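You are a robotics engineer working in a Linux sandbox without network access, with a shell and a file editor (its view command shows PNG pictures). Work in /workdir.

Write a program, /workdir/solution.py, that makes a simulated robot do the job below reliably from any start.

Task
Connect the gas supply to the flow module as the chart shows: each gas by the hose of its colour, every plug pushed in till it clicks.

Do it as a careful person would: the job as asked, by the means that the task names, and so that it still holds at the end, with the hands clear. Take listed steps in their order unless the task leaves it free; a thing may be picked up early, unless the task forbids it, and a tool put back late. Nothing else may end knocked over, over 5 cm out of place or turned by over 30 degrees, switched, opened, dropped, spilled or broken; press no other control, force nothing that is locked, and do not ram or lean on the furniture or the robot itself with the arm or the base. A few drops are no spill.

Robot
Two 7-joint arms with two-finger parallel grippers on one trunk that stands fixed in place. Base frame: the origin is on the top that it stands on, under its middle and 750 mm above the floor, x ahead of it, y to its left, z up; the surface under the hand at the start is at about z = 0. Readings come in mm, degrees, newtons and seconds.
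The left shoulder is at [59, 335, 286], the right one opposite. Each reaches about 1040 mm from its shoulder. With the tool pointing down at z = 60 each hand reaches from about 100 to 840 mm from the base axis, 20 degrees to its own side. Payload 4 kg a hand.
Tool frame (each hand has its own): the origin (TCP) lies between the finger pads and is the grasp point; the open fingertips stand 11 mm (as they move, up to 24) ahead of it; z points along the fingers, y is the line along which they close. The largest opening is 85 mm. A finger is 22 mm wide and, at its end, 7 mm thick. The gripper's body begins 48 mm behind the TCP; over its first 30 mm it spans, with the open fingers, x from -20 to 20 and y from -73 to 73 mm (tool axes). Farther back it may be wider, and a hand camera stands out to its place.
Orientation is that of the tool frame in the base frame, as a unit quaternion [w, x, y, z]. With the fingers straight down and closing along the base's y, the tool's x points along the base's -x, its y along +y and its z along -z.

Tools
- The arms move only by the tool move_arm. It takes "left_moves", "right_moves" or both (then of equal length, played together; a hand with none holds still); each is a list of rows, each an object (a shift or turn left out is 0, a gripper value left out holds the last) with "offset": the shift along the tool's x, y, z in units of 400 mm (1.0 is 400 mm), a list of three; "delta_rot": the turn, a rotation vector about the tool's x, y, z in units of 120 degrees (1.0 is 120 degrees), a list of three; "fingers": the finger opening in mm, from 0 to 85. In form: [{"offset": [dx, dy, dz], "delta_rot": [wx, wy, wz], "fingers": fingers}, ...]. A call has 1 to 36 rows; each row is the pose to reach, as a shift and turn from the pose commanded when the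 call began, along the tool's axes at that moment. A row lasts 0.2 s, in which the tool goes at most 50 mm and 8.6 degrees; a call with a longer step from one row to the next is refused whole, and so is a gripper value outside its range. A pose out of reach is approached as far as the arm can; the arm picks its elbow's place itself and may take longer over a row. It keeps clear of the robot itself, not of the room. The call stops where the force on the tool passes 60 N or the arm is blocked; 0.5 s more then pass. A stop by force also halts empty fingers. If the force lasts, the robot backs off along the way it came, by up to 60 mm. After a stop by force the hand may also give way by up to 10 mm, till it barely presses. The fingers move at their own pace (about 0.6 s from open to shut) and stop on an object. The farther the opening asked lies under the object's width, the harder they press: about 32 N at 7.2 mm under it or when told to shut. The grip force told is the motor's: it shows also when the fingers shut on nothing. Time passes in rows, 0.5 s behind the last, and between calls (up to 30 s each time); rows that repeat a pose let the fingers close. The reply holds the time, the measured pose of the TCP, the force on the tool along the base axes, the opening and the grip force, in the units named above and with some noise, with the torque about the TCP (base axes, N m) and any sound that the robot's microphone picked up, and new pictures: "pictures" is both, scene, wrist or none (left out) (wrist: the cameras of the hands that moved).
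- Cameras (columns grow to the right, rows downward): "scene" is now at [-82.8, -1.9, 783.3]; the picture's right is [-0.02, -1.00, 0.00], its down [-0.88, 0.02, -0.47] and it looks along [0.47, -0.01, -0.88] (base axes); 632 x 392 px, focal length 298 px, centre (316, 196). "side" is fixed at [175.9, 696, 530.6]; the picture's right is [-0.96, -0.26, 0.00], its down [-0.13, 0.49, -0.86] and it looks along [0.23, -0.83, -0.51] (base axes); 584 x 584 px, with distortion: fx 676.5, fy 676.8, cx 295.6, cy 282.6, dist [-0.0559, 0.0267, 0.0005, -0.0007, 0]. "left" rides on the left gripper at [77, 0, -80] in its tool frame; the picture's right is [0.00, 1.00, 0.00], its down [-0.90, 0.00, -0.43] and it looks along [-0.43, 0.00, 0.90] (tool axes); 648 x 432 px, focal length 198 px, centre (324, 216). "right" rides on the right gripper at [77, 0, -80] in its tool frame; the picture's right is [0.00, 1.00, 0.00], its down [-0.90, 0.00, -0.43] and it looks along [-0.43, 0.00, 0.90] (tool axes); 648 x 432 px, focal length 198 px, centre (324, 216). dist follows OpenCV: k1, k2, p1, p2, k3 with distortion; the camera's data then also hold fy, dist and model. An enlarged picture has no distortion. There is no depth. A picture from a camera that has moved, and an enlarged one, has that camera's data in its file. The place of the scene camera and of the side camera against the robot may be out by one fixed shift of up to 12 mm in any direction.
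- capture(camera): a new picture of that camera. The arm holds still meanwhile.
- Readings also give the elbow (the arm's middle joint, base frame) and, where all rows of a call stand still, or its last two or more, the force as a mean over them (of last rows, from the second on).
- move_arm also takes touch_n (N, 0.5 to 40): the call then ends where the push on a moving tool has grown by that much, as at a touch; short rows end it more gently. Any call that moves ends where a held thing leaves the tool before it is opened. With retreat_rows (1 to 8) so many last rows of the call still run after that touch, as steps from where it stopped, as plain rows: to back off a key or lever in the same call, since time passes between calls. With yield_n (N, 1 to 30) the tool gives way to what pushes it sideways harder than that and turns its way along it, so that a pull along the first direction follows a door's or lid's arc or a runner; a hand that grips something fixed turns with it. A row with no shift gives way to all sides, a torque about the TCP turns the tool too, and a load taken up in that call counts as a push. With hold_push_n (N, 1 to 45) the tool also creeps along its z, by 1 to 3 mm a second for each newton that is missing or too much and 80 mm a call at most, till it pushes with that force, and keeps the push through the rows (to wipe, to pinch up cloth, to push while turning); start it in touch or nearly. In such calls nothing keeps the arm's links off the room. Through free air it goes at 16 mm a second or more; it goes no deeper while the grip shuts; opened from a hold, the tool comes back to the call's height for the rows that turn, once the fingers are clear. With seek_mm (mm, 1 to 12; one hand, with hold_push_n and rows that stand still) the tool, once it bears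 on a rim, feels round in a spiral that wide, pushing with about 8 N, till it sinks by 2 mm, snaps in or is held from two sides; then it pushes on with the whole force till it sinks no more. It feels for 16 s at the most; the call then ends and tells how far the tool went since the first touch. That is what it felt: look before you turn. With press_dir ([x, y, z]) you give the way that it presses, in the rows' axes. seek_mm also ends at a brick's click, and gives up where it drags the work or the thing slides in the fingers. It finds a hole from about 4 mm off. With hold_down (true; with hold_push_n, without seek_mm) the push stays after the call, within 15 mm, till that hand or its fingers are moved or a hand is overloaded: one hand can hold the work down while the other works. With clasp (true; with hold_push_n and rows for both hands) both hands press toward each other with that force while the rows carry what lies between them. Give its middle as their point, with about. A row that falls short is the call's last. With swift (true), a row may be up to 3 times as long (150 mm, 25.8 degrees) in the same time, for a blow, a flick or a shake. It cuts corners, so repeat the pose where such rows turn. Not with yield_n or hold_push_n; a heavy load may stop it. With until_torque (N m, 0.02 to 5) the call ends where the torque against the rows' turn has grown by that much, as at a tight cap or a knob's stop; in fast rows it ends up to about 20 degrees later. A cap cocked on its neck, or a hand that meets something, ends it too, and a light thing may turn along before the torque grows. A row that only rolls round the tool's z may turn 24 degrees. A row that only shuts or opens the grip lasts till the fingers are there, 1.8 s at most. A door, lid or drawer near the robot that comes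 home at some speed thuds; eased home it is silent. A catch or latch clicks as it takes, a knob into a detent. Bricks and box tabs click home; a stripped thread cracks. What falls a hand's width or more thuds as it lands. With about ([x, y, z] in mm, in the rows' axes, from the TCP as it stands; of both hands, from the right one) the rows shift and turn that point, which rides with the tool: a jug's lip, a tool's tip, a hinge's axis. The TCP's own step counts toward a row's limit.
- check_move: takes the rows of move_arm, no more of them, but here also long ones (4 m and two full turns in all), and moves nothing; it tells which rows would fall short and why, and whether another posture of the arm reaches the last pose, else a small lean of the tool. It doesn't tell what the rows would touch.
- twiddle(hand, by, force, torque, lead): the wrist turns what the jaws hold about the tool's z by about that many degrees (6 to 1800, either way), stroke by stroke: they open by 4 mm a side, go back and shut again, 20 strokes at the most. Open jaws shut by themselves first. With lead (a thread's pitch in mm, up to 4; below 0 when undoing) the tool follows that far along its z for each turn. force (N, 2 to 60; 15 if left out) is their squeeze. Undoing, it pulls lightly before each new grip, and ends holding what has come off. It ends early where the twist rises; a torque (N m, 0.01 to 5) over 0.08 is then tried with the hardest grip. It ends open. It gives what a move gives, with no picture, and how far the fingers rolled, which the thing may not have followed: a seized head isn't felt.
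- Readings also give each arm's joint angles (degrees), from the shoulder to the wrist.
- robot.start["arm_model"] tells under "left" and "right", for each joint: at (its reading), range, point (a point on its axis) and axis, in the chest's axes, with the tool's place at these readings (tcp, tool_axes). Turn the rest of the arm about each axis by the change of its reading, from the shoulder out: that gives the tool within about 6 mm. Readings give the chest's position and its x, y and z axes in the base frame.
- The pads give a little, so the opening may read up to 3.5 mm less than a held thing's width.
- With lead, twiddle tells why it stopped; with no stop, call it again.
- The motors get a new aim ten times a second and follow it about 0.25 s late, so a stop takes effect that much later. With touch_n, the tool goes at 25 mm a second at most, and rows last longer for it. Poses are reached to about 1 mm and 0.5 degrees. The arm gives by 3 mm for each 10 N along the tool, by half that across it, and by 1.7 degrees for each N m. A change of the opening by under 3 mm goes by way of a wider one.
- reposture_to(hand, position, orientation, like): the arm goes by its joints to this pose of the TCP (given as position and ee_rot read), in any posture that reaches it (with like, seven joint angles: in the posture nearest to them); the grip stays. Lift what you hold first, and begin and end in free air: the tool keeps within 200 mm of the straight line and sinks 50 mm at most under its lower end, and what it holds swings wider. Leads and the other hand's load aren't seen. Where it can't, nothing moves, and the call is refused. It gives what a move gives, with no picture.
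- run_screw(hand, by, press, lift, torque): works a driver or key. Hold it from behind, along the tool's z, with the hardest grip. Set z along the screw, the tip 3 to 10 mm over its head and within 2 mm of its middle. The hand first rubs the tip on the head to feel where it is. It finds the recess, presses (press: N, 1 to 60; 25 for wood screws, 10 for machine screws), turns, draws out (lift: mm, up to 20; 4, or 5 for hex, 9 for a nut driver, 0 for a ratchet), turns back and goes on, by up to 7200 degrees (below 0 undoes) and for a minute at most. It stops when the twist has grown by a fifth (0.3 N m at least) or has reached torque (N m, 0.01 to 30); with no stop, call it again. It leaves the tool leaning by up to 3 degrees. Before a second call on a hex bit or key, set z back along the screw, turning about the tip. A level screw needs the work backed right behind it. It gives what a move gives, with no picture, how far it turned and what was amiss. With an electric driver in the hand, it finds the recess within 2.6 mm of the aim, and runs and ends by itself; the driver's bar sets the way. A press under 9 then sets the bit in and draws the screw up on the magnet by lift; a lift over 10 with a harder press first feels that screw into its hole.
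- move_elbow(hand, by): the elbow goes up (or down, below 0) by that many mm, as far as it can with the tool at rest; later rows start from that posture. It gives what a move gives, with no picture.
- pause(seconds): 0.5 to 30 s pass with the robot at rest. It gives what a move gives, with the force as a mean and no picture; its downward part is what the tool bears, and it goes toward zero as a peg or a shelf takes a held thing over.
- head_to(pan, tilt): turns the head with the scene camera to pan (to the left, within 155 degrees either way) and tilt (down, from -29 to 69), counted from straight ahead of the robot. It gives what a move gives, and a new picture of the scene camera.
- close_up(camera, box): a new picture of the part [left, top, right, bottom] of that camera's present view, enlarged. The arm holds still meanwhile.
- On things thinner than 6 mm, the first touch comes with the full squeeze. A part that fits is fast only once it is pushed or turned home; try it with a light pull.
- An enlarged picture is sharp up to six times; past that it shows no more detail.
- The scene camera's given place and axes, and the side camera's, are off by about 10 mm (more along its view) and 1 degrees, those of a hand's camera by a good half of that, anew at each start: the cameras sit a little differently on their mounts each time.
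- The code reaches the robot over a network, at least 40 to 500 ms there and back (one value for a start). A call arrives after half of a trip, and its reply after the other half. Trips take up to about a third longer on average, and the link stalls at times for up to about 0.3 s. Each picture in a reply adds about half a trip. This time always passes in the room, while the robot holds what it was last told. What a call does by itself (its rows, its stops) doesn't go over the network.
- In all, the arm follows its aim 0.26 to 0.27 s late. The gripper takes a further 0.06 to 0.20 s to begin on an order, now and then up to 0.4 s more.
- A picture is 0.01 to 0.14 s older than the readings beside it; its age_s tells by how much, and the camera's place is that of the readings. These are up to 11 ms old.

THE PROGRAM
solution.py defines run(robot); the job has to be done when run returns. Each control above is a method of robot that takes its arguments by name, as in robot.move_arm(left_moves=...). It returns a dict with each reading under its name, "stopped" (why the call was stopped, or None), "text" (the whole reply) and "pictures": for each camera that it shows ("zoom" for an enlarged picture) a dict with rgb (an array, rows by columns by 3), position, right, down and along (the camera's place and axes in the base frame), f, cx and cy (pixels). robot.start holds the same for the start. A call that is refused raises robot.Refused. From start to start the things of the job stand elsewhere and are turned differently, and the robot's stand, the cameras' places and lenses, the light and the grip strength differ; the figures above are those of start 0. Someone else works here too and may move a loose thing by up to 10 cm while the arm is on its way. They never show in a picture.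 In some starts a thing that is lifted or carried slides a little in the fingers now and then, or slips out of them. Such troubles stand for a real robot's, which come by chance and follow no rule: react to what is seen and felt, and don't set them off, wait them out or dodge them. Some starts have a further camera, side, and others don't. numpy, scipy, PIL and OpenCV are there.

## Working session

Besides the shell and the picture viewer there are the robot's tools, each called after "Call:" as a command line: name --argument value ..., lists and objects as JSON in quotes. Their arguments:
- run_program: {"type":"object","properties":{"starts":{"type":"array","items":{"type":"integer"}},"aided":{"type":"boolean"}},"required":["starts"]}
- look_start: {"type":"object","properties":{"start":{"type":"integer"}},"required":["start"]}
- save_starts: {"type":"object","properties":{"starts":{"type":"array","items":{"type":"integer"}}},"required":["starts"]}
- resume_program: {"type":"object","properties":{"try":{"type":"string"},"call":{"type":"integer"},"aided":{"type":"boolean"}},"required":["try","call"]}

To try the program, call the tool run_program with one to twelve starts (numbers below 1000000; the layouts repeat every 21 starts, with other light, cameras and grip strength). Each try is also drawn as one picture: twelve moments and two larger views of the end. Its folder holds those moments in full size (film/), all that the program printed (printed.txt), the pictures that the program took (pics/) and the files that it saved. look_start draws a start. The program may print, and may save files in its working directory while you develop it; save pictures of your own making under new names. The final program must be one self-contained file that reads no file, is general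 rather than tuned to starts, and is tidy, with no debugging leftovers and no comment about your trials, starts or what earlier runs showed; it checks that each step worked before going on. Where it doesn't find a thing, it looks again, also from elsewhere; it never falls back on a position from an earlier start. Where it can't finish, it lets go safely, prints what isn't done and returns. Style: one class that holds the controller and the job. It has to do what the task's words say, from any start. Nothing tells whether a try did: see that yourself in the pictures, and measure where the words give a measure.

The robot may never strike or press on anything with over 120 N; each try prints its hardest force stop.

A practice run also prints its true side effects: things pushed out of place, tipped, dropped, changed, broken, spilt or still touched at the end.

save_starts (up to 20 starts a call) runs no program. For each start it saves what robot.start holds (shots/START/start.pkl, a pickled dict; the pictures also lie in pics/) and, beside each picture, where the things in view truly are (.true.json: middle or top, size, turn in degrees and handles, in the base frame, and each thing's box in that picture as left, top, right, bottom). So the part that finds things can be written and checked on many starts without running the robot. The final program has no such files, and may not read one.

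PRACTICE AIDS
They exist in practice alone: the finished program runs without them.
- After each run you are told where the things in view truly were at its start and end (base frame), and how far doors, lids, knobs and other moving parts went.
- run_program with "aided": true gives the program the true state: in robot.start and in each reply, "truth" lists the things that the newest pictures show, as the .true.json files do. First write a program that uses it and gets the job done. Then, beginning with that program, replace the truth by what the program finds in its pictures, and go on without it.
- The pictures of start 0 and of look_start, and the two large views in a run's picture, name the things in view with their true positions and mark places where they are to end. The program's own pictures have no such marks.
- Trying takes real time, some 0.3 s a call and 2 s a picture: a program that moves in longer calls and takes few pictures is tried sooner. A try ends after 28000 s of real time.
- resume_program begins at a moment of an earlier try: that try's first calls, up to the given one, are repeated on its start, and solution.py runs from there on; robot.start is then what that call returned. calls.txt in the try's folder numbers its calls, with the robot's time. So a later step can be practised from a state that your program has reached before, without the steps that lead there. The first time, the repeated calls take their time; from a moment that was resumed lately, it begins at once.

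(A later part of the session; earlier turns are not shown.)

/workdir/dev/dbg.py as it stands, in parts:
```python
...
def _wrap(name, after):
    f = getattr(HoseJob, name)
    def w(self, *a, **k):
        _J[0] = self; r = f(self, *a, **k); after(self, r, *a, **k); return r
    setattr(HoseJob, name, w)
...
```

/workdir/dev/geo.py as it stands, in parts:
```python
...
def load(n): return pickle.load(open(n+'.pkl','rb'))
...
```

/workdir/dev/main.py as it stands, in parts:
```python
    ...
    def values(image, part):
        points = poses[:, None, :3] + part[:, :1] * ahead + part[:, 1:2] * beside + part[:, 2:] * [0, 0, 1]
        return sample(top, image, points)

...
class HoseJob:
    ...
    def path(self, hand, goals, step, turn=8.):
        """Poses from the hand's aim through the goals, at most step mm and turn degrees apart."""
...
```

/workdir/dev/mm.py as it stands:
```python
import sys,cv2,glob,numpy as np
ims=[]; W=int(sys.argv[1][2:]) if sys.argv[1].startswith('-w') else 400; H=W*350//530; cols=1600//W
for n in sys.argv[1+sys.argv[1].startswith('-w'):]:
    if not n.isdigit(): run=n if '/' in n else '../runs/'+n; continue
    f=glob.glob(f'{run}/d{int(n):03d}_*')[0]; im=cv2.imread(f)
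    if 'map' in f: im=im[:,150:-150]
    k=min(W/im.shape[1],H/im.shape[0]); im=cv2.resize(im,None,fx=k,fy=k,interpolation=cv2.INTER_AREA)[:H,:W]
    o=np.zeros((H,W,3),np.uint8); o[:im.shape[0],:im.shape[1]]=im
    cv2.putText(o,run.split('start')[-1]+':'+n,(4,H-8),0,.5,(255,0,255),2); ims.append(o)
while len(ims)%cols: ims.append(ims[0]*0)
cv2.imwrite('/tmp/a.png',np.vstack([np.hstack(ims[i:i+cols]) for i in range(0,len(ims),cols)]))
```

View /tmp/a.png

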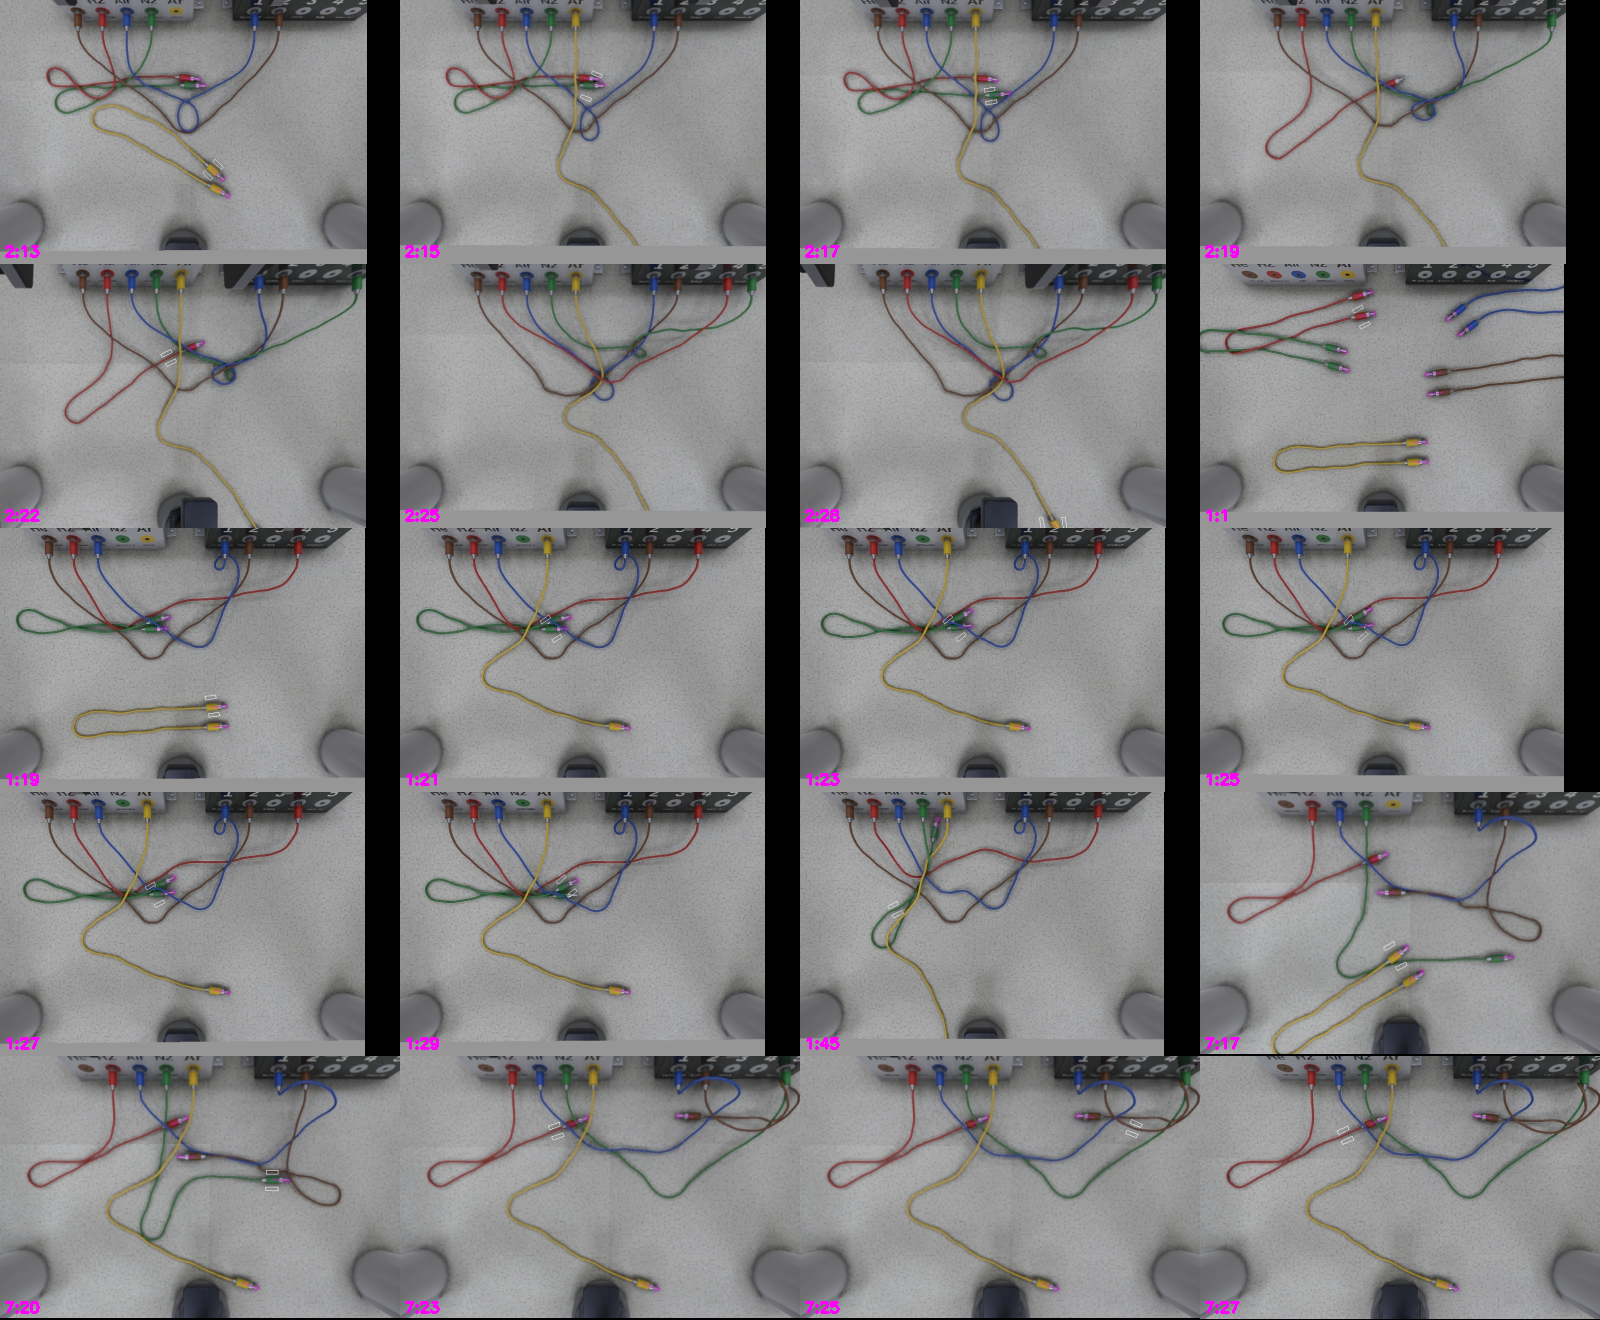

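```bash
cd /workdir/dev; cat > e7.py <<'EOF'
def run(robot):
    import cv2
    for k in range(12):
        r = robot.capture(camera='right')
        cv2.imwrite(f'w{k:02d}.png', r['pictures']['right']['rgb'][:, :, ::-1])
        robot.pause(seconds=3)
EOF
cp e7.py ../solution.py
```

```text
(no output)
```

Call:
resume_program --try "010_start0" --call 121

```text
start 0: the program ran to its end; ended at 264 s after 24 calls; force stops 0; side effects: none; picture: runs/011_start0/film.png
truly, at the start (base frame, mm): brown hose middle [336.0, -364.0, 4.0]; brown hose plug middle [327.0, -201.0, 7.0], turned -58.0 degrees; brown hose plug middle [369.0, -202.0, 7.0], turned -30.0 degrees; red hose middle [368.0, 268.0, 3.0]; red hose plug middle [338.0, 107.0, 7.0], turned -3.0 degrees; red hose plug middle [378.0, 105.0, 7.0], turned -3.0 degrees; blue hose middle [336.0, -249.0, 3.0]; blue hose plug middle [275.0, -98.0, 7.0], turned 11.0 degrees; blue hose plug middle [314.0, -85.0, 7.0], turned 16.0 degrees; green hose middle [327.0, 100.0, 4.0]; green hose plug middle [373.0, -22.0, 7.0], turned -19.0 degrees; green hose plug middle [409.0, -35.0, 7.0], turned 160.0 degrees; yellow hose middle [221.0, 111.0, 3.0]; yellow hose plug middle [152.0, -38.0, 7.0], turned 162.0 degrees; yellow hose plug middle [190.0, -50.0, 7.0], turned 162.0 degrees
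truly, at the end (base frame, mm): brown hose middle [290.0, -247.0, 7.0]; brown hose plug middle [312.0, -169.0, 7.0], turned 123.0 degrees; brown hose plug middle [347.0, -57.0, 8.0], turned -39.0 degrees; red hose middle [326.0, 275.0, 9.0]; red hose plug middle [337.0, 107.0, 7.0], turned -172.0 degrees; red hose plug middle [413.0, 201.0, 40.0], turned 89.0 degrees; blue hose middle [336.0, -248.0, 3.0]; blue hose plug middle [275.0, -97.0, 7.0], turned 10.0 degrees; blue hose plug middle [315.0, -84.0, 7.0], turned -166.0 degrees; green hose middle [331.0, 34.0, 3.0]; green hose plug middle [373.0, -120.0, 7.0], turned -24.0 degrees; green hose plug middle [413.0, -49.0, 7.0], turned -43.0 degrees; yellow hose middle [89.0, -191.0, 3.0]; yellow hose plug middle [-100.0, -114.0, 7.0], turned 104.0 degrees; yellow hose plug middle [58.0, -415.0, 7.0], turned 169.0 degrees; folded blue lab t-shirt middle [133.0, 618.0, 29.0], turned -89.0 degrees
```

```bash
cd /workdir/dev; python - <<'EOF'
import cv2,numpy as np
ims=[cv2.imread(f'../runs/011_start0/w{k:02d}.png')[100:400,100:550] for k in (0,1,2,3,5,7,9,11)]
ims=[cv2.resize(i,(400,267)) for i in ims]
cv2.imwrite('/tmp/a.png',np.vstack([np.hstack(ims[:4]),np.hstack(ims[4:])]))
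EOF
```

```text
(no output)
```

View /tmp/a.png

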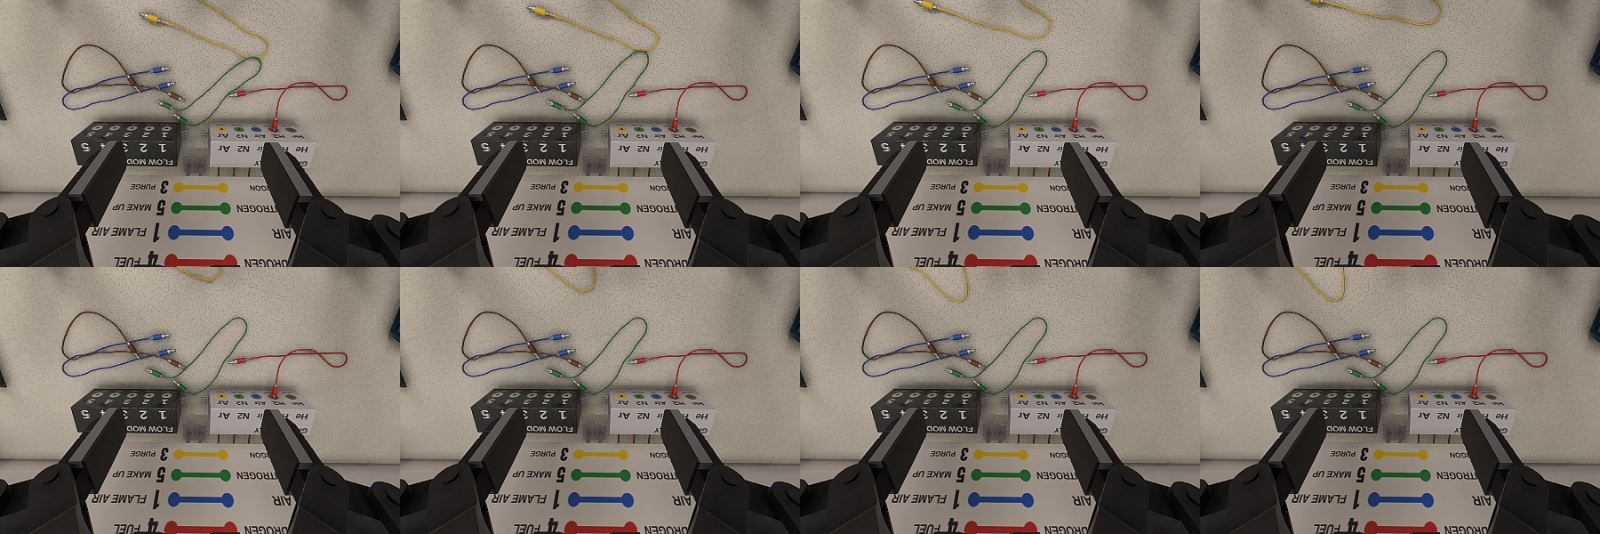

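```bash
cd /workdir/dev; python - <<'EOF'
import json
print(str(json.load(open('/workdir/shots/0/pics/000_scene.true.json')))[:700]) if __import__('os').path.exists('/workdir/shots/0/pics/000_scene.true.json') else print(__import__('os').listdir('/workdir/shots/0/pics'))
EOF
```

```text
{'time_s': 0.0, 'things': [{'name': 'brown hose', 'centre': [336.0, -364.0, 4.0], 'corners': [[314.0, -488.0, 2.0], [341.0, -490.0, 2.0], [367.0, -226.0, 7.0], [325.0, -225.0, 7.0]], 'top_z': 8.0, 'box': [392, 185, 483, 203]}, {'name': 'brown hose plug', 'centre': [327.0, -201.0, 7.0], 'size': [14.0, 14.0, 52.0], 'yaw': -58.0, 'tilt': 89, 'foot_top_z': [0.0, 15.0], 'box': [375, 195, 393, 200]}, {'name': 'brown hose plug', 'centre': [369.0, -202.0, 7.0], 'size': [14.0, 14.0, 52.0], 'yaw': -30.0, 'tilt': 89, 'foot_top_z': [0.0, 15.0], 'box': [374, 183, 392, 188]}, {'name': 'red hose', 'centre': [368.0, 268.0, 3.0], 'corners': [[340.0, 131.0, 7.0], [380.0, 129.0, 7.0], [391.0, 391.0, 2.0], [362
```

```bash
cd /workdir/dev; cat > e8.py <<'EOF'
MOST_STEPS = 5
_P = {}; _T = open('swim.txt', 'w', buffering=1)
def _watch(s, tag):
    if not s.gas: return
    r = s.robot.capture(camera='scene'); tr = r['truth']; tr = tr['things'] if isinstance(tr, dict) and 'things' in tr else tr
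    if isinstance(tr, dict): tr = [t for v in tr.values() for t in (v['things'] if isinstance(v, dict) else v)]
    out = []
    for t in tr:
        if t['name'].endswith('hose plug'):
            c = t['name'].split()[0]; p = np.array(t['centre']); old = _P.setdefault(c, [])
            d = [np.linalg.norm(p - o) for o in old]
            if len(old) < 2 and (not d or min(d) > 15): old.append(p); continue
            held = np.linalg.norm(p - s.aim[s.hand][:3]) < 40
            k = int(np.argmin(d))
            if d[k] > 1.5:
                if not held: out.append(f"{c}{p.astype(int).tolist()} y{t['yaw']:.0f}")
                old[k] = p
    print(f"{r['clock']:.1f} {tag} {s.aim[s.hand][:3].astype(int).tolist()} w{s.width:.0f}:", *out, file=_T)
_wrap('play', lambda s, r, paths, **k: _watch(s, 'play'))
def _linger(s, r, *a):
    for _ in range(4):
        s.robot.pause(seconds=2.5); _watch(s, 'wait')
_wrap('handle', _linger)
_wrap('prepare', lambda s, r: s.robot.head_to(pan=0, tilt=62))
EOF
cat main.py dbg.py e8.py > ../solution.py
```

```text
(no output)
```

Call:
run_program --starts '[2,7]' --aided true

```text
start 2: the program crashed; ended at 59 s after 33 calls; force stops 0; side effects: none; picture: runs/012_start2/film.png
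truly, at the start (base frame, mm): brown hose middle [354.0, -318.0, 4.0]; brown hose plug middle [267.0, -178.0, 7.0], turned 19.0 degrees; brown hose plug middle [306.0, -163.0, 7.0], turned 21.0 degrees; red hose middle [404.0, 148.0, 3.0]; red hose plug middle [376.0, -9.0, 7.0], turned 168.0 degrees; red hose plug middle [417.0, -18.0, 7.0], turned -12.0 degrees; blue hose middle [331.0, -328.0, 4.0]; blue hose plug middle [358.0, -168.0, 7.0], turned -24.0 degrees; blue hose plug middle [398.0, -179.0, 7.0], turned -8.0 degrees; green hose middle [321.0, 144.0, 4.0]; green hose plug middle [301.0, -19.0, 7.0], turned -4.0 degrees; green hose plug middle [341.0, -18.0, 7.0], turned 2.0 degrees; yellow hose middle [245.0, 71.0, 3.0]; yellow hose plug middle [156.0, -67.0, 7.0], turned 153.0 degrees; yellow hose plug middle [192.0, -83.0, 7.0], turned 154.0 degrees
truly, at the end (base frame, mm): brown hose middle [354.0, -318.0, 4.0]; brown hose plug middle [267.0, -178.0, 7.0], turned 19.0 degrees; brown hose plug middle [306.0, -163.0, 7.0], turned 21.0 degrees; red hose middle [404.0, 148.0, 3.0]; red hose plug middle [376.0, -9.0, 7.0], turned 168.0 degrees; red hose plug middle [417.0, -18.0, 7.0], turned -12.0 degrees; blue hose middle [331.0, -328.0, 4.0]; blue hose plug middle [358.0, -168.0, 7.0], turned -24.0 degrees; blue hose plug middle [398.0, -179.0, 7.0], turned -8.0 degrees; green hose middle [321.0, 144.0, 4.0]; green hose plug middle [301.0, -19.0, 7.0], turned -4.0 degrees; green hose plug middle [341.0, -18.0, 7.0], turned 2.0 degrees; yellow hose middle [245.0, 71.0, 3.0]; yellow hose plug middle [156.0, -67.0, 7.0], turned 153.0 degrees; yellow hose plug middle [192.0, -83.0, 7.0], turned 154.0 degrees; folded blue lab t-shirt middle [183.0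, 568.0, 29.0], turned -89.0 degrees
Traceback (most recent call last):
  File "solution.py", line 1001, in run
    HoseJob(robot).run()
    ~~~~~~~~~~~~~~~~~~^^
  File "solution.py", line 991, in run
    trouble = self.prepare() or self.connect_all()
                                ~~~~~~~~~~~~~~~~^^
  File "solution.py", line 974, in connect_all
    top = self.survey(viewpoints[fruitless])
  File "solution.py", line 1026, in w
    _J[0] = self; r = f(self, *a, **k); after(self, r, *a, **k); return r
                      ~^^^^^^^^^^^^^^^
  File "solution.py", line 733, in survey
    self.bring(self.hand, np.array([face - 160 + shift[0], shift[1], 375, 0, -5, 0.]), 85)
    ~~~~~~~~~~^^^^^^^^^^^^^^^^^^^^^^^^^^^^^^^^^^^^^^^^^^^^^^^^^^^^^^^^^^^^^^^^^^^^^^^^^^^^
  File "solution.py", line 1026, in w
    _J[0] = self; r = f(self, *a, **k); after(self, r, *a, **k); return r
                      ~^^^^^^^^^^^^^^^
  File "solution.py", line 595, in bring
    return self.move(pose, fingers=fingers, rest=3)
           ~~~~~~~~~^^^^^^^^^^^^^^^^^^^^^^^^^^^^^^^
  File "solution.py", line 581, in move
    return self.play({self.hand: self.path(self.hand, goals, step)}, **options)
           ~~~~~~~~~^^^^^^^^^^^^^^^^^^^^^^^^^^^^^^^^^^^^^^^^^^^^^^^^^^^^^^^^^^^
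  File "solution.py", line 1026, in w
    _J[0] = self; r = f(self, *a, **k); after(self, r, *a, **k); return r
                                        ~~~~~^^^^^^^^^^^^^^^^^^
  File "solution.py", line 1070, in <lambda>
    _wrap('play', lambda s, r, paths, **k: _watch(s, 'play'))
                                           ~~~~~~^^^^^^^^^^^
  File "solution.py", line 1069, in _watch
    print(f"{r['clock']:.1f} {tag} {s.aim[s.hand][:3].astype(int).tolist()} w{s.width:.0f}:", *out, file=_T)
             ~^^^^^^^^^
KeyError: 'clock'

start 7: the program crashed; ended at 60 s after 33 calls; force stops 0; side effects: none; picture: runs/012_start7/film.png
truly, at the start (base frame, mm): brown hose middle [188.0, -350.0, 4.0]; brown hose plug middle [238.0, -198.0, 7.0], turned -29.0 degrees; brown hose plug middle [273.0, -207.0, 7.0], turned -31.0 degrees; red hose middle [333.0, 178.0, 3.0]; red hose plug middle [333.0, 14.0, 7.0], turned -173.0 degrees; red hose plug middle [373.0, 19.0, 7.0], turned 7.0 degrees; blue hose middle [249.0, -274.0, 3.0]; blue hose plug middle [316.0, -123.0, 7.0], turned -31.0 degrees; blue hose plug middle [356.0, -150.0, 7.0], turned 152.0 degrees; green hose middle [147.0, 56.0, 3.0]; green hose plug middle [167.0, -107.0, 7.0], turned 14.0 degrees; green hose plug middle [205.0, -97.0, 7.0], turned -167.0 degrees; yellow hose middle [52.0, 128.0, 3.0]; yellow hose plug middle [118.0, -22.0, 7.0], turned -149.0 degrees; yellow hose plug middle [153.0, -1.0, 7.0], turned -149.0 degrees
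truly, at the end (base frame, mm): brown hose middle [188.0, -350.0, 4.0]; brown hose plug middle [238.0, -198.0, 7.0], turned -29.0 degrees; brown hose plug middle [273.0, -207.0, 7.0], turned -31.0 degrees; red hose middle [333.0, 178.0, 3.0]; red hose plug middle [333.0, 14.0, 7.0], turned -173.0 degrees; red hose plug middle [373.0, 19.0, 7.0], turned 7.0 degrees; blue hose middle [249.0, -274.0, 3.0]; blue hose plug middle [316.0, -123.0, 7.0], turned -31.0 degrees; blue hose plug middle [356.0, -150.0, 7.0], turned 152.0 degrees; green hose middle [147.0, 56.0, 3.0]; green hose plug middle [167.0, -107.0, 7.0], turned 14.0 degrees; green hose plug middle [205.0, -97.0, 7.0], turned -167.0 degrees; yellow hose middle [52.0, 128.0, 3.0]; yellow hose plug middle [118.0, -22.0, 7.0], turned -149.0 degrees; yellow hose plug middle [153.0, -1.0, 7.0], turned -149.0 degrees; folded blue lab t-shirt middle [134.0, 568.0, 29.0], turned -89.0 degrees
Traceback (most recent call last):
  File "solution.py", line 1001, in run
    HoseJob(robot).run()
    ~~~~~~~~~~~~~~~~~~^^
  File "solution.py", line 991, in run
    trouble = self.prepare() or self.connect_all()
                                ~~~~~~~~~~~~~~~~^^
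  File "solution.py", line 974, in connect_all
    top = self.survey(viewpoints[fruitless])
  File "solution.py", line 1026, in w
    _J[0] = self; r = f(self, *a, **k); after(self, r, *a, **k); return r
                      ~^^^^^^^^^^^^^^^
  File "solution.py", line 733, in survey
    self.bring(self.hand, np.array([face - 160 + shift[0], shift[1], 375, 0, -5, 0.]), 85)
    ~~~~~~~~~~^^^^^^^^^^^^^^^^^^^^^^^^^^^^^^^^^^^^^^^^^^^^^^^^^^^^^^^^^^^^^^^^^^^^^^^^^^^^
  File "solution.py", line 1026, in w
    _J[0] = self; r = f(self, *a, **k); after(self, r, *a, **k); return r
                      ~^^^^^^^^^^^^^^^
  File "solution.py", line 595, in bring
    return self.move(pose, fingers=fingers, rest=3)
           ~~~~~~~~~^^^^^^^^^^^^^^^^^^^^^^^^^^^^^^^
  File "solution.py", line 581, in move
    return self.play({self.hand: self.path(self.hand, goals, step)}, **options)
           ~~~~~~~~~^^^^^^^^^^^^^^^^^^^^^^^^^^^^^^^^^^^^^^^^^^^^^^^^^^^^^^^^^^^
  File "solution.py", line 1026, in w
    _J[0] = self; r = f(self, *a, **k); after(self, r, *a, **k); return r
                                        ~~~~~^^^^^^^^^^^^^^^^^^
  File "solution.py", line 1070, in <lambda>
    _wrap('play', lambda s, r, paths, **k: _watch(s, 'play'))
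                                           ~~~~~~^^^^^^^^^^^
  File "solution.py", line 1069, in _watch
    print(f"{r['clock']:.1f} {tag} {s.aim[s.hand][:3].astype(int).tolist()} w{s.width:.0f}:", *out, file=_T)
             ~^^^^^^^^^
KeyError: 'clock'
```

```bash
cd /workdir/dev; sed -i "s/{r\['clock'\]:.1f}/{s.reading['clock']:.1f}/; s/s.robot.pause(seconds=2.5);/s.reading = s.robot.pause(seconds=2.5);/" e8.py; cat main.py dbg.py e8.py > ../solution.py
```

```text
(no output)
```

Call:
run_program --starts '[2,7]' --aided true

```text
start 2: the program ran to its end; ended at 329 s after 256 calls; force stops 0; side effects: none; picture: runs/013_start2/film.png
truly, at the start (base frame, mm): brown hose middle [354.0, -318.0, 4.0]; brown hose plug middle [267.0, -178.0, 7.0], turned 19.0 degrees; brown hose plug middle [306.0, -163.0, 7.0], turned 21.0 degrees; red hose middle [404.0, 148.0, 3.0]; red hose plug middle [376.0, -9.0, 7.0], turned 168.0 degrees; red hose plug middle [417.0, -18.0, 7.0], turned -12.0 degrees; blue hose middle [331.0, -328.0, 4.0]; blue hose plug middle [358.0, -168.0, 7.0], turned -24.0 degrees; blue hose plug middle [398.0, -179.0, 7.0], turned -8.0 degrees; green hose middle [321.0, 144.0, 4.0]; green hose plug middle [301.0, -19.0, 7.0], turned -4.0 degrees; green hose plug middle [341.0, -18.0, 7.0], turned 2.0 degrees; yellow hose middle [245.0, 71.0, 3.0]; yellow hose plug middle [156.0, -67.0, 7.0], turned 153.0 degrees; yellow hose plug middle [192.0, -83.0, 7.0], turned 154.0 degrees
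truly, at the end (base frame, mm): brown hose middle [278.0, -190.0, 10.0]; brown hose plug middle [319.0, -23.0, 7.0], turned 164.0 degrees; brown hose plug middle [463.0, -179.0, 40.0], turned -96.0 degrees; red hose middle [355.0, 159.0, 9.0]; red hose plug middle [356.0, -19.0, 7.0], turned 173.0 degrees; red hose plug middle [463.0, 151.0, 40.0], turned -92.0 degrees; blue hose middle [286.0, -231.0, 11.0]; blue hose plug middle [463.0, -133.0, 40.0], turned -93.0 degrees; blue hose plug middle [364.0, -220.0, 7.0], turned 149.0 degrees; green hose middle [337.0, 141.0, 10.0]; green hose plug middle [463.0, 59.0, 41.0], turned 81.0 degrees; green hose plug middle [336.0, -21.0, 7.0], turned -178.0 degrees; yellow hose middle [241.0, 70.0, 3.0]; yellow hose plug middle [141.0, -64.0, 7.0], turned -25.0 degrees; yellow hose plug middle [192.0, -84.0, 7.0], turned 155.0 degrees; purple banded collection tube middle [370.0, -615.0, 48.0], turned -90.0 degrees
Not done: not connected: brown to the supply, red to inlet 4, blue to the supply, green to inlet 5, yellow to the supply, yellow to inlet 3.

start 7: the program ran to its end; ended at 345 s after 264 calls; force stops 0; side effects: none; picture: runs/013_start7/film.png
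truly, at the start (base frame, mm): brown hose middle [188.0, -350.0, 4.0]; brown hose plug middle [238.0, -198.0, 7.0], turned -29.0 degrees; brown hose plug middle [273.0, -207.0, 7.0], turned -31.0 degrees; red hose middle [333.0, 178.0, 3.0]; red hose plug middle [333.0, 14.0, 7.0], turned -173.0 degrees; red hose plug middle [373.0, 19.0, 7.0], turned 7.0 degrees; blue hose middle [249.0, -274.0, 3.0]; blue hose plug middle [316.0, -123.0, 7.0], turned -31.0 degrees; blue hose plug middle [356.0, -150.0, 7.0], turned 152.0 degrees; green hose middle [147.0, 56.0, 3.0]; green hose plug middle [167.0, -107.0, 7.0], turned 14.0 degrees; green hose plug middle [205.0, -97.0, 7.0], turned -167.0 degrees; yellow hose middle [52.0, 128.0, 3.0]; yellow hose plug middle [118.0, -22.0, 7.0], turned -149.0 degrees; yellow hose plug middle [153.0, -1.0, 7.0], turned -149.0 degrees
truly, at the end (base frame, mm): brown hose middle [181.0, -282.0, 3.0]; brown hose plug middle [267.0, -135.0, 7.0], turned -30.0 degrees; brown hose plug middle [279.0, -164.0, 7.0], turned 160.0 degrees; red hose middle [310.0, 190.0, 10.0]; red hose plug middle [333.0, 15.0, 7.0], turned -174.0 degrees; red hose plug middle [413.0, 151.0, 40.0], turned -85.0 degrees; blue hose middle [265.0, -208.0, 17.0]; blue hose plug middle [413.0, -133.0, 40.0], turned -104.0 degrees; blue hose plug middle [288.0, -84.0, 7.0], turned -176.0 degrees; green hose middle [214.0, 79.0, 8.0]; green hose plug middle [172.0, -109.0, 7.0], turned 3.0 degrees; green hose plug middle [413.0, 59.0, 40.0], turned 155.0 degrees; yellow hose middle [207.0, 102.0, 10.0]; yellow hose plug middle [123.0, -35.0, 7.0], turned -159.0 degrees; yellow hose plug middle [413.0, 13.0, 40.0], turned -81.0 degrees; red banded collection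 tube middle [358.0, -615.0, 48.0], turned -90.0 degrees
Not done: not connected: brown to the supply, brown to inlet 2, red to inlet 4, blue to the supply, green to inlet 5, yellow to inlet 3.
```

```bash
cd /workdir/runs; for s in 2 7; do echo == $s; grep -v ':$' 013_start$s/swim.txt | cut -c1-150; python ../dev/lg.py 013_start$s | cut -c1-100; done
```

```text
== 2
73.6 play [412, -7, 25] w39: red[364, -21, 7] y170
74.6 play [412, -6, 26] w39: red[357, -27, 7] y169
78.2 play [401, 13, 94] w14: red[357, -21, 7] y170
81.2 play [406, 149, 83] w14: red[357, -19, 7] y172 green[301, -21, 7] y-5 yellow[153, -66, 7] y156
82.8 play [416, 151, 58] w14: yellow[149, -65, 7] y156
85.0 play [426, 152, 59] w14: yellow[144, -65, 7] y155
90.1 play [447, 151, 60] w14: green[302, -23, 7] y-6 yellow[141, -65, 7] y155
136.6 play [415, 59, 84] w14: green[339, -18, 7] y178
144.0 play [452, 60, 60] w14: green[336, -21, 7] y-178
190.1 play [316, -193, 94] w14: brown[274, -176, 7] y-153 blue[369, -169, 7] y-4
194.2 play [414, -180, 84] w14: brown[280, -137, 7] y-170 blue[353, -149, 7] y-5 blue[401, -171, 7] y-18
195.9 play [426, -178, 59] w14: brown[282, -126, 7] y-171 blue[352, -147, 7] y-5
197.9 play [436, -178, 59] w14: brown[284, -113, 7] y-170
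201.6 play [453, -179, 60] w14: brown[288, -98, 7] y-170 blue[351, -143, 7] y6 blue[403, -167, 7] y-20
243.2 play [353, -177, 94] w14: brown[291, -84, 7] y-174 blue[404, -165, 7] y-28
247.2 play [416, -132, 84] w14: brown[314, -45, 7] y157 blue[419, -139, 7] y143
248.9 play [426, -132, 59] w14: brown[317, -42, 7] y157 blue[419, -139, 7] y142
251.1 play [436, -132, 59] w14: blue[419, -139, 7] y143
254.9 play [454, -133, 61] w14: blue[420, -137, 7] y148
256.7 play [454, -133, 61] w26: blue[420, -137, 7] y148
258.4 play [448, -133, 149] w26: blue[463, -133, 40] y-95 blue[420, -137, 7] y148
261.8 wait [448, -133, 149] w26: blue[463, -133, 40] y-95 blue[420, -137, 7] y148
265.1 wait [448, -133, 149] w26: blue[463, -133, 40] y-95 blue[420, -137, 7] y148
268.5 wait [448, -133, 149] w26: blue[463, -133, 40] y-95 blue[420, -137, 7] y148
271.8 wait [448, -133, 149] w26: blue[463, -133, 40] y-95 blue[420, -137, 7] y148
276.1 play [313, 0, 374] w85: blue[463, -133, 40] y-95 blue[420, -137, 7] y148
284.1 play [378, -205, 133] w14: blue[463, -133, 40] y-95 blue[420, -137, 7] y148
285.5 play [377, -206, 68] w14: blue[463, -133, 40] y-95 blue[420, -137, 7] y148
286.8 play [379, -205, 41] w14: blue[463, -133, 40] y-95 blue[420, -137, 7] y148
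289.7 play [376, -207, 24] w14: blue[463, -133, 40] y-95 blue[420, -137, 7] y148
290.8 play [379, -206, 24] w14: blue[463, -133, 40] y-95 blue[420, -137, 7] y148
293.1 play [379, -204, 43] w3: blue[463, -133, 40] y-95 blue[418, -136, 10] y-90
299.7 play [270, -292, 43] w3: brown[319, -23, 7] y164 blue[463, -133, 40] y-94 blue[324, -235, 10] y-90
301.0 play [269, -290, 42] w3: blue[324, -233, 10] y-91
303.7 play [270, -289, 24] w3: blue[327, -232, 7] y135
308.8 play [269, -288, 150] w26: blue[344, -230, 7] y152
312.1 wait [269, -288, 150] w26: blue[364, -220, 7] y149

59 s0l10 red(416,-9,-100)>01 R r0 y-60 c4.0 d001 | ref 4.04 | h[-5.2 1.3 22.2 19.7] | h[-5.3 1.3 22.
111 s1l9 green(301,-14,-96)>03 R r0 y-96 c0.3 d003 | ref 0.31 | h[-0.8 1.3 20.7 11.1] | h[-0.8 1.3 2
165 s2l8 brown(308,-168,111)>11 L r0 y111 c0.6 d005 | ref 0.37 | h[1.7 -0.3 19.7 12.5] | h[1.9 -0.4 
223 s3l7 blue(349,-150,93)>10 L r0 y93 c0.3 d007 | ref 0.32 | h[1.7 -0.2 19.9 10.9] | h[1.8 -0.3 19.
276 s4l6 blue(414,-142,56)>02 L r74 y60 c5.0 d009 | LAID 270,-288,151,45
== 7
135.4 play [197, -66, 95] w14: green[170, -110, 7] y10 yellow[161, -2, 7] y32
139.8 play [365, 60, 85] w14: green[173, -109, 7] y4 yellow[186, 8, 7] y40
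142.3 play [377, 58, 60] w14: yellow[188, 12, 7] y41
144.4 play [386, 57, 58] w14: yellow[191, 14, 7] y-127
199.3 play [368, -132, 83] w14: brown[239, -194, 7] y-32 brown[274, -199, 7] y-33 blue[361, -138, 7] y162
201.1 play [377, -134, 58] w14: brown[245, -182, 7] y-34 brown[275, -191, 7] y-32 blue[363, -132, 7] y167
203.4 play [387, -132, 60] w14: brown[249, -174, 7] y-34 brown[277, -187, 7] y149 blue[364, -130, 7] y165
207.4 play [406, -133, 60] w14: brown[254, -160, 7] y-32 brown[278, -185, 7] y-29 blue[364, -129, 7] y168
209.4 play [406, -133, 60] w26: brown[256, -156, 7] y-32 blue[364, -129, 7] y168
211.3 play [403, -133, 150] w26: blue[413, -133, 40] y-69 blue[364, -129, 7] y168
214.7 wait [403, -133, 150] w26: blue[413, -133, 40] y-69 blue[364, -129, 7] y168
218.2 wait [403, -133, 150] w26: blue[413, -133, 40] y-69 blue[364, -129, 7] y168
221.6 wait [403, -133, 150] w26: blue[413, -133, 40] y-69 blue[364, -129, 7] y168
225.0 wait [403, -133, 150] w26: blue[413, -133, 40] y-69 blue[364, -129, 7] y168
229.3 play [266, 0, 374] w84: blue[413, -133, 40] y-69 blue[364, -129, 7] y168
237.5 play [357, -148, 136] w34: blue[413, -133, 40] y-69 blue[364, -129, 7] y168
239.4 play [357, -152, 70] w42: blue[413, -133, 40] y-69 blue[364, -129, 7] y168
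240.8 play [357, -150, 44] w42: brown[258, -151, 7] y-32 brown[278, -183, 7] y-28 blue[413, -133, 40] y-70 blue[365, -128, 7] y169
243.7 play [358, -149, 24] w42: brown[263, -140, 7] y-34 blue[413, -133, 40] y-71
244.9 play [357, -151, 26] w42: blue[413, -133, 40] y-71
248.6 play [346, -170, 94] w14: brown[267, -135, 7] y144 brown[286, -174, 7] y158 blue[413, -133, 40] y-121
253.4 play [304, -144, 93] w14: brown[288, -170, 7] y-32
263.3 play [299, -152, 147] w26: blue[300, -98, 7] y1
266.7 wait [299, -152, 147] w26: brown[279, -164, 7] y160 blue[288, -84, 7] y-176
310.2 play [366, 11, 86] w14: yellow[123, -34, 7] y-157

60 s0l10 red(370,24,-84)>01 R r0 y-54 c2.5 d001 | ref 2.12 | h[0.3 -1.7 20.4 18.6] | h[0.9 -1.6 19.8
114 s1l9 green(202,-92,-76)>03 R r0 y-76 c0.2 d003 | ref 0.25 | h[1.3 -1.7 20.6 11.9] | h[1.3 -1.6 2
171 s2l8 blue(310,-129,55)>10 L r0 y55 c0.4 d005 | ref 0.18 | h[0.4 0.3 19.9 11.6] | h[1.1 0.1 18.9 
229 s3l7 blue(362,-136,75)>02 L r-0 y55 c2.3 d007 | ref 4.51 | hNone w13.9 | LAID 300,-153,147,45 | 
283 s3l7 yellow(187,20,-42)>04 R r0 y-42 c0.3 d009 | ref 0.14 | h[1.8 -1.8 20.3 12.2] | h[2.3 -1.7 1
```

```bash
cd /workdir/dev; python mm.py -w265 010_start1 12 14 22 24 26 28 30 32 34 36 38 40 42 44 010_start0 2 4 16 18 20 22 24 010_start19 19 21 24 010_start2 16 18 010_start7 35 37 39 42; python - <<'EOF'
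import cv2
im=cv2.imread('/tmp/a.png'); print(im.shape)
EOF
```

```text
(875, 1590, 3)
```

```bash
cd /workdir/dev; cat > nn.py <<'EOF'
import sys,cv2,glob,numpy as np
ims=[]; W=200; cols=8
for n in sys.argv[1:]:
    if not n.isdigit(): run='../runs/'+n; continue
    f=glob.glob(f'{run}/d{int(n):03d}_*')[0]; im=cv2.imread(f); c=im.shape[0]//2; im=im[c-100:c+100,c-100:c+100].copy()
    cv2.putText(im,run.split('start')[-1]+':'+n,(4,W-8),0,.5,(255,0,255),2); ims.append(im)
while len(ims)%cols: ims.append(ims[0]*0)
cv2.imwrite('/tmp/a.png',np.vstack([np.hstack(ims[i:i+cols]) for i in range(0,len(ims),cols)]))
EOF
python nn.py 010_start1 12 14 22 24 26 28 30 32 34 36 38 40 42 44 010_start0 2 4 16 18 20 22 24 010_start19 19 21 24 010_start2 16 18 010_start7 35 37 39 42 010_start4 5 12
```

```text
(no output)
```

View /tmp/a.png

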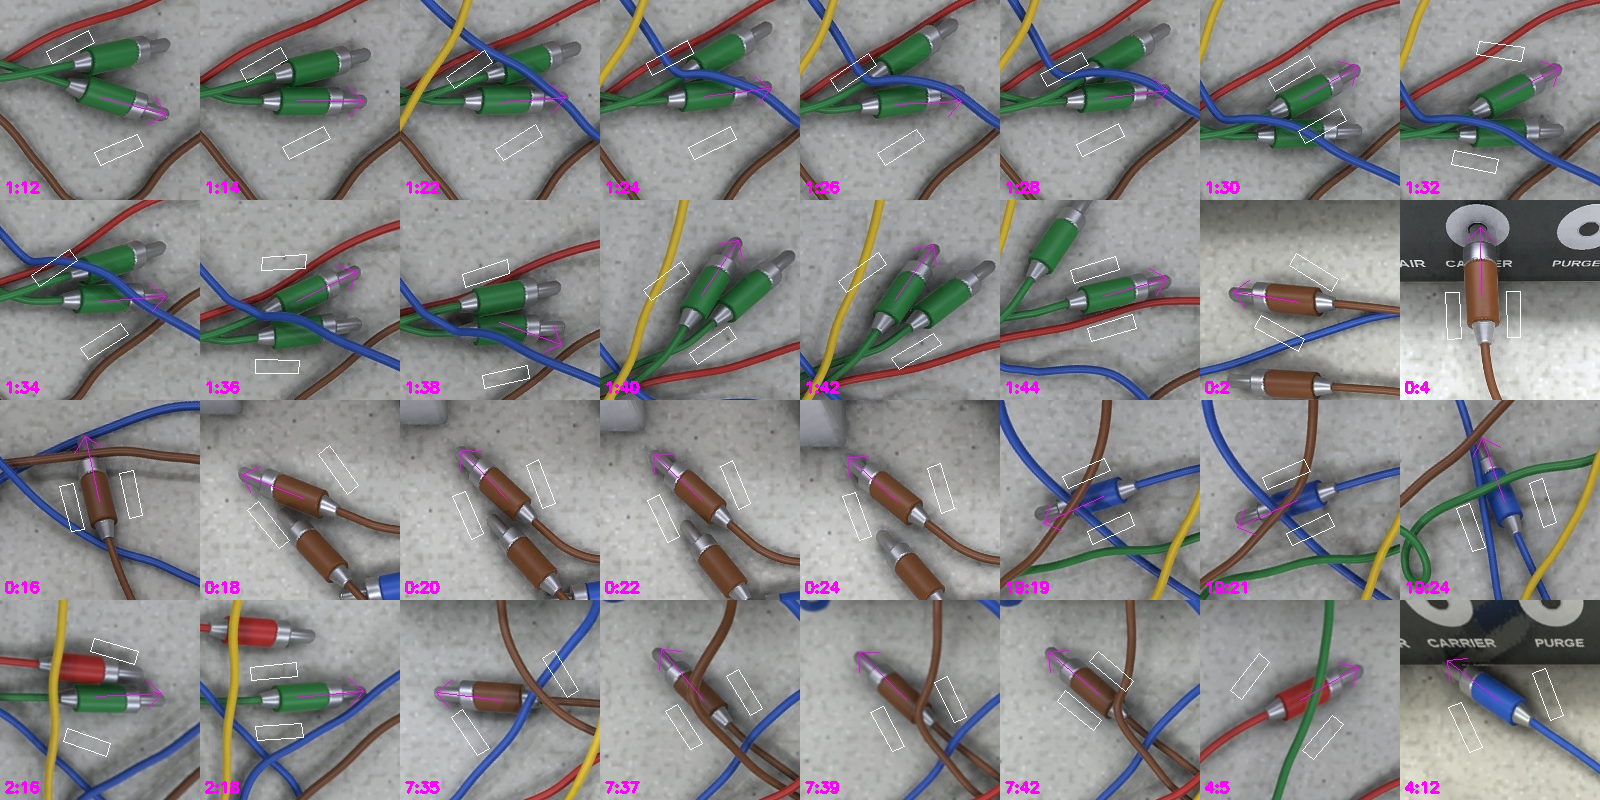

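```bash
cd /workdir/runs; python - <<'EOF'
import re,glob,numpy as np
for f in sorted(glob.glob('010_*/log.txt')):
    L=open(f).read().split('\n'); out=[]; g=None
    for l in L:
        m=re.search(r'(left|right) reach (\S+) pose \[(.*?)\] open (\d+)',l)
        if m: g=(m[1][0],abs(float(m[2]))>0,np.array(m[3].split(),float),int(m[4]))
        m=re.search(r' touch (\S+)',l)
        if m and g and 'play' not in l:
            if abs(float(m[1]))<3: out.append((g[3],f"{g[0]}{'p' if g[1] else ''}o{g[3]}t{g[2][4]:.0f}:{m[1]}"))
            g=None
    print(f[4:12],*[o for _,o in sorted(out)])
EOF
grep -n -B3 -A3 "blocked" 010_start7/log.txt | cut -c1-260; grep -h "bring\|joints" 010_*/log.txt | cut -c1-150 | head
```

```text
start0/l lpo14t0:0.6 rpo14t0:0.6 rpo14t0:0.7 lo19t12:0.4 lo24t12:0.2 lo24t12:0.2 lo24t12:0.4 ro24t12:0.3 ro34t12:-0.4 ro34t12:-0.4 lo38t12:-0.8 lo38t20:-0.7 ro42t12:-1.4 ro48t20:-2.3
start1/l rpo14t0:1.0 lo24t12:0.2 lo24t12:0.3 lo24t12:0.4 lo24t12:0.6 ro24t12:0.3 ro24t12:2.0 ro29t12:-0.1 ro29t12:0.1 rpo29t16:0.2 rpo36t16:-0.5 lo38t12:-0.8 lo42t20:2.6 lo46t20:-1.7 ro46t12:-1.7 ro51t12:-1.2 ro51t12:-2.9
start19/ lpo14t0:0.7 lo24t12:0.3 lo24t12:0.3 lo24t12:0.3 lo24t12:0.5 ro24t12:0.3 ro24t12:0.4 lo29t12:-0.1 lo29t12:-0.1 ro29t12:-0.1 ro29t12:0.1 rpo29t0:0.0
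start2/l rpo14t0:0.6 lo24t12:0.1 lo24t12:0.3 lo24t12:0.3 lo24t12:0.5 ro24t12:0.2 ro24t12:0.2 ro24t12:0.5 ro24t12:2.9 lo34t12:-0.3 ro38t20:-1.0
start4/l lpo14t0:0.8 rpo14t0:0.7 rpo14t0:0.7 lpo22t8:0.5 rpo22t0:0.6 lo24t12:0.2 lo24t12:0.3 lo24t12:0.3 lo24t12:0.4 ro24t12:0.3 ro24t12:0.4 ro24t12:0.4 lo29t12:0.0 lo29t12:0.0 rpo36t16:-0.6 lo38t20:-1.0 ro42t12:-1.3 ro42t12:-1.3
start7/l lpo14t0:0.6 lo19t12:0.7 lo24t12:0.4 ro24t12:0.3 ro24t12:0.3 ro24t12:0.4 ro24t12:0.5 lo29t12:0.1 ro29t12:0.2 rpo36t16:0.8 ro37t12:-0.8 ro38t20:-1.0 ro42t20:-1.1 lo48t12:2.3
44-[209]  touch -1.1
45-[211]  take True 13.9
46-[213]  hold [-8.8 -1.1 22.8 21.2] exp [-8.6  0.  24.  20. ] w 13.9
47:[217]    play STOP stopped in row 11 (right hand): the arm was blocked; the commanded pose is now the measured one heard None {'right': array([ 15.4, -74.8,  -0. ,  -2.2,   3. , -11.3])} {'right': [-0.3, -14.3, -3.9]}
48-[217]  INSERT blue (0, 2) False
49-[222]    play STOP None heard None {'right': array([-0.5,  9.8,  3.9,  0.8,  0. ,  1.1])} {'right': [-1.0, -0.2, -0.6]}
50-[226]    play STOP stopped in row 10 (right hand): the force on the tool changed by as much as was asked; the commanded pose now  heard None {'right': array([ 0.6, -1.5,  1.9,  0. ,  0. , -0.1])} {'right': [-0.5, 0.3, 0.0]}
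```

```bash
cd /workdir/dev; python mm.py 010_start7 7 9 11 13 010_start19 2 8 18 29 010_start4 2 4 6 19
```

```text
(no output)
```

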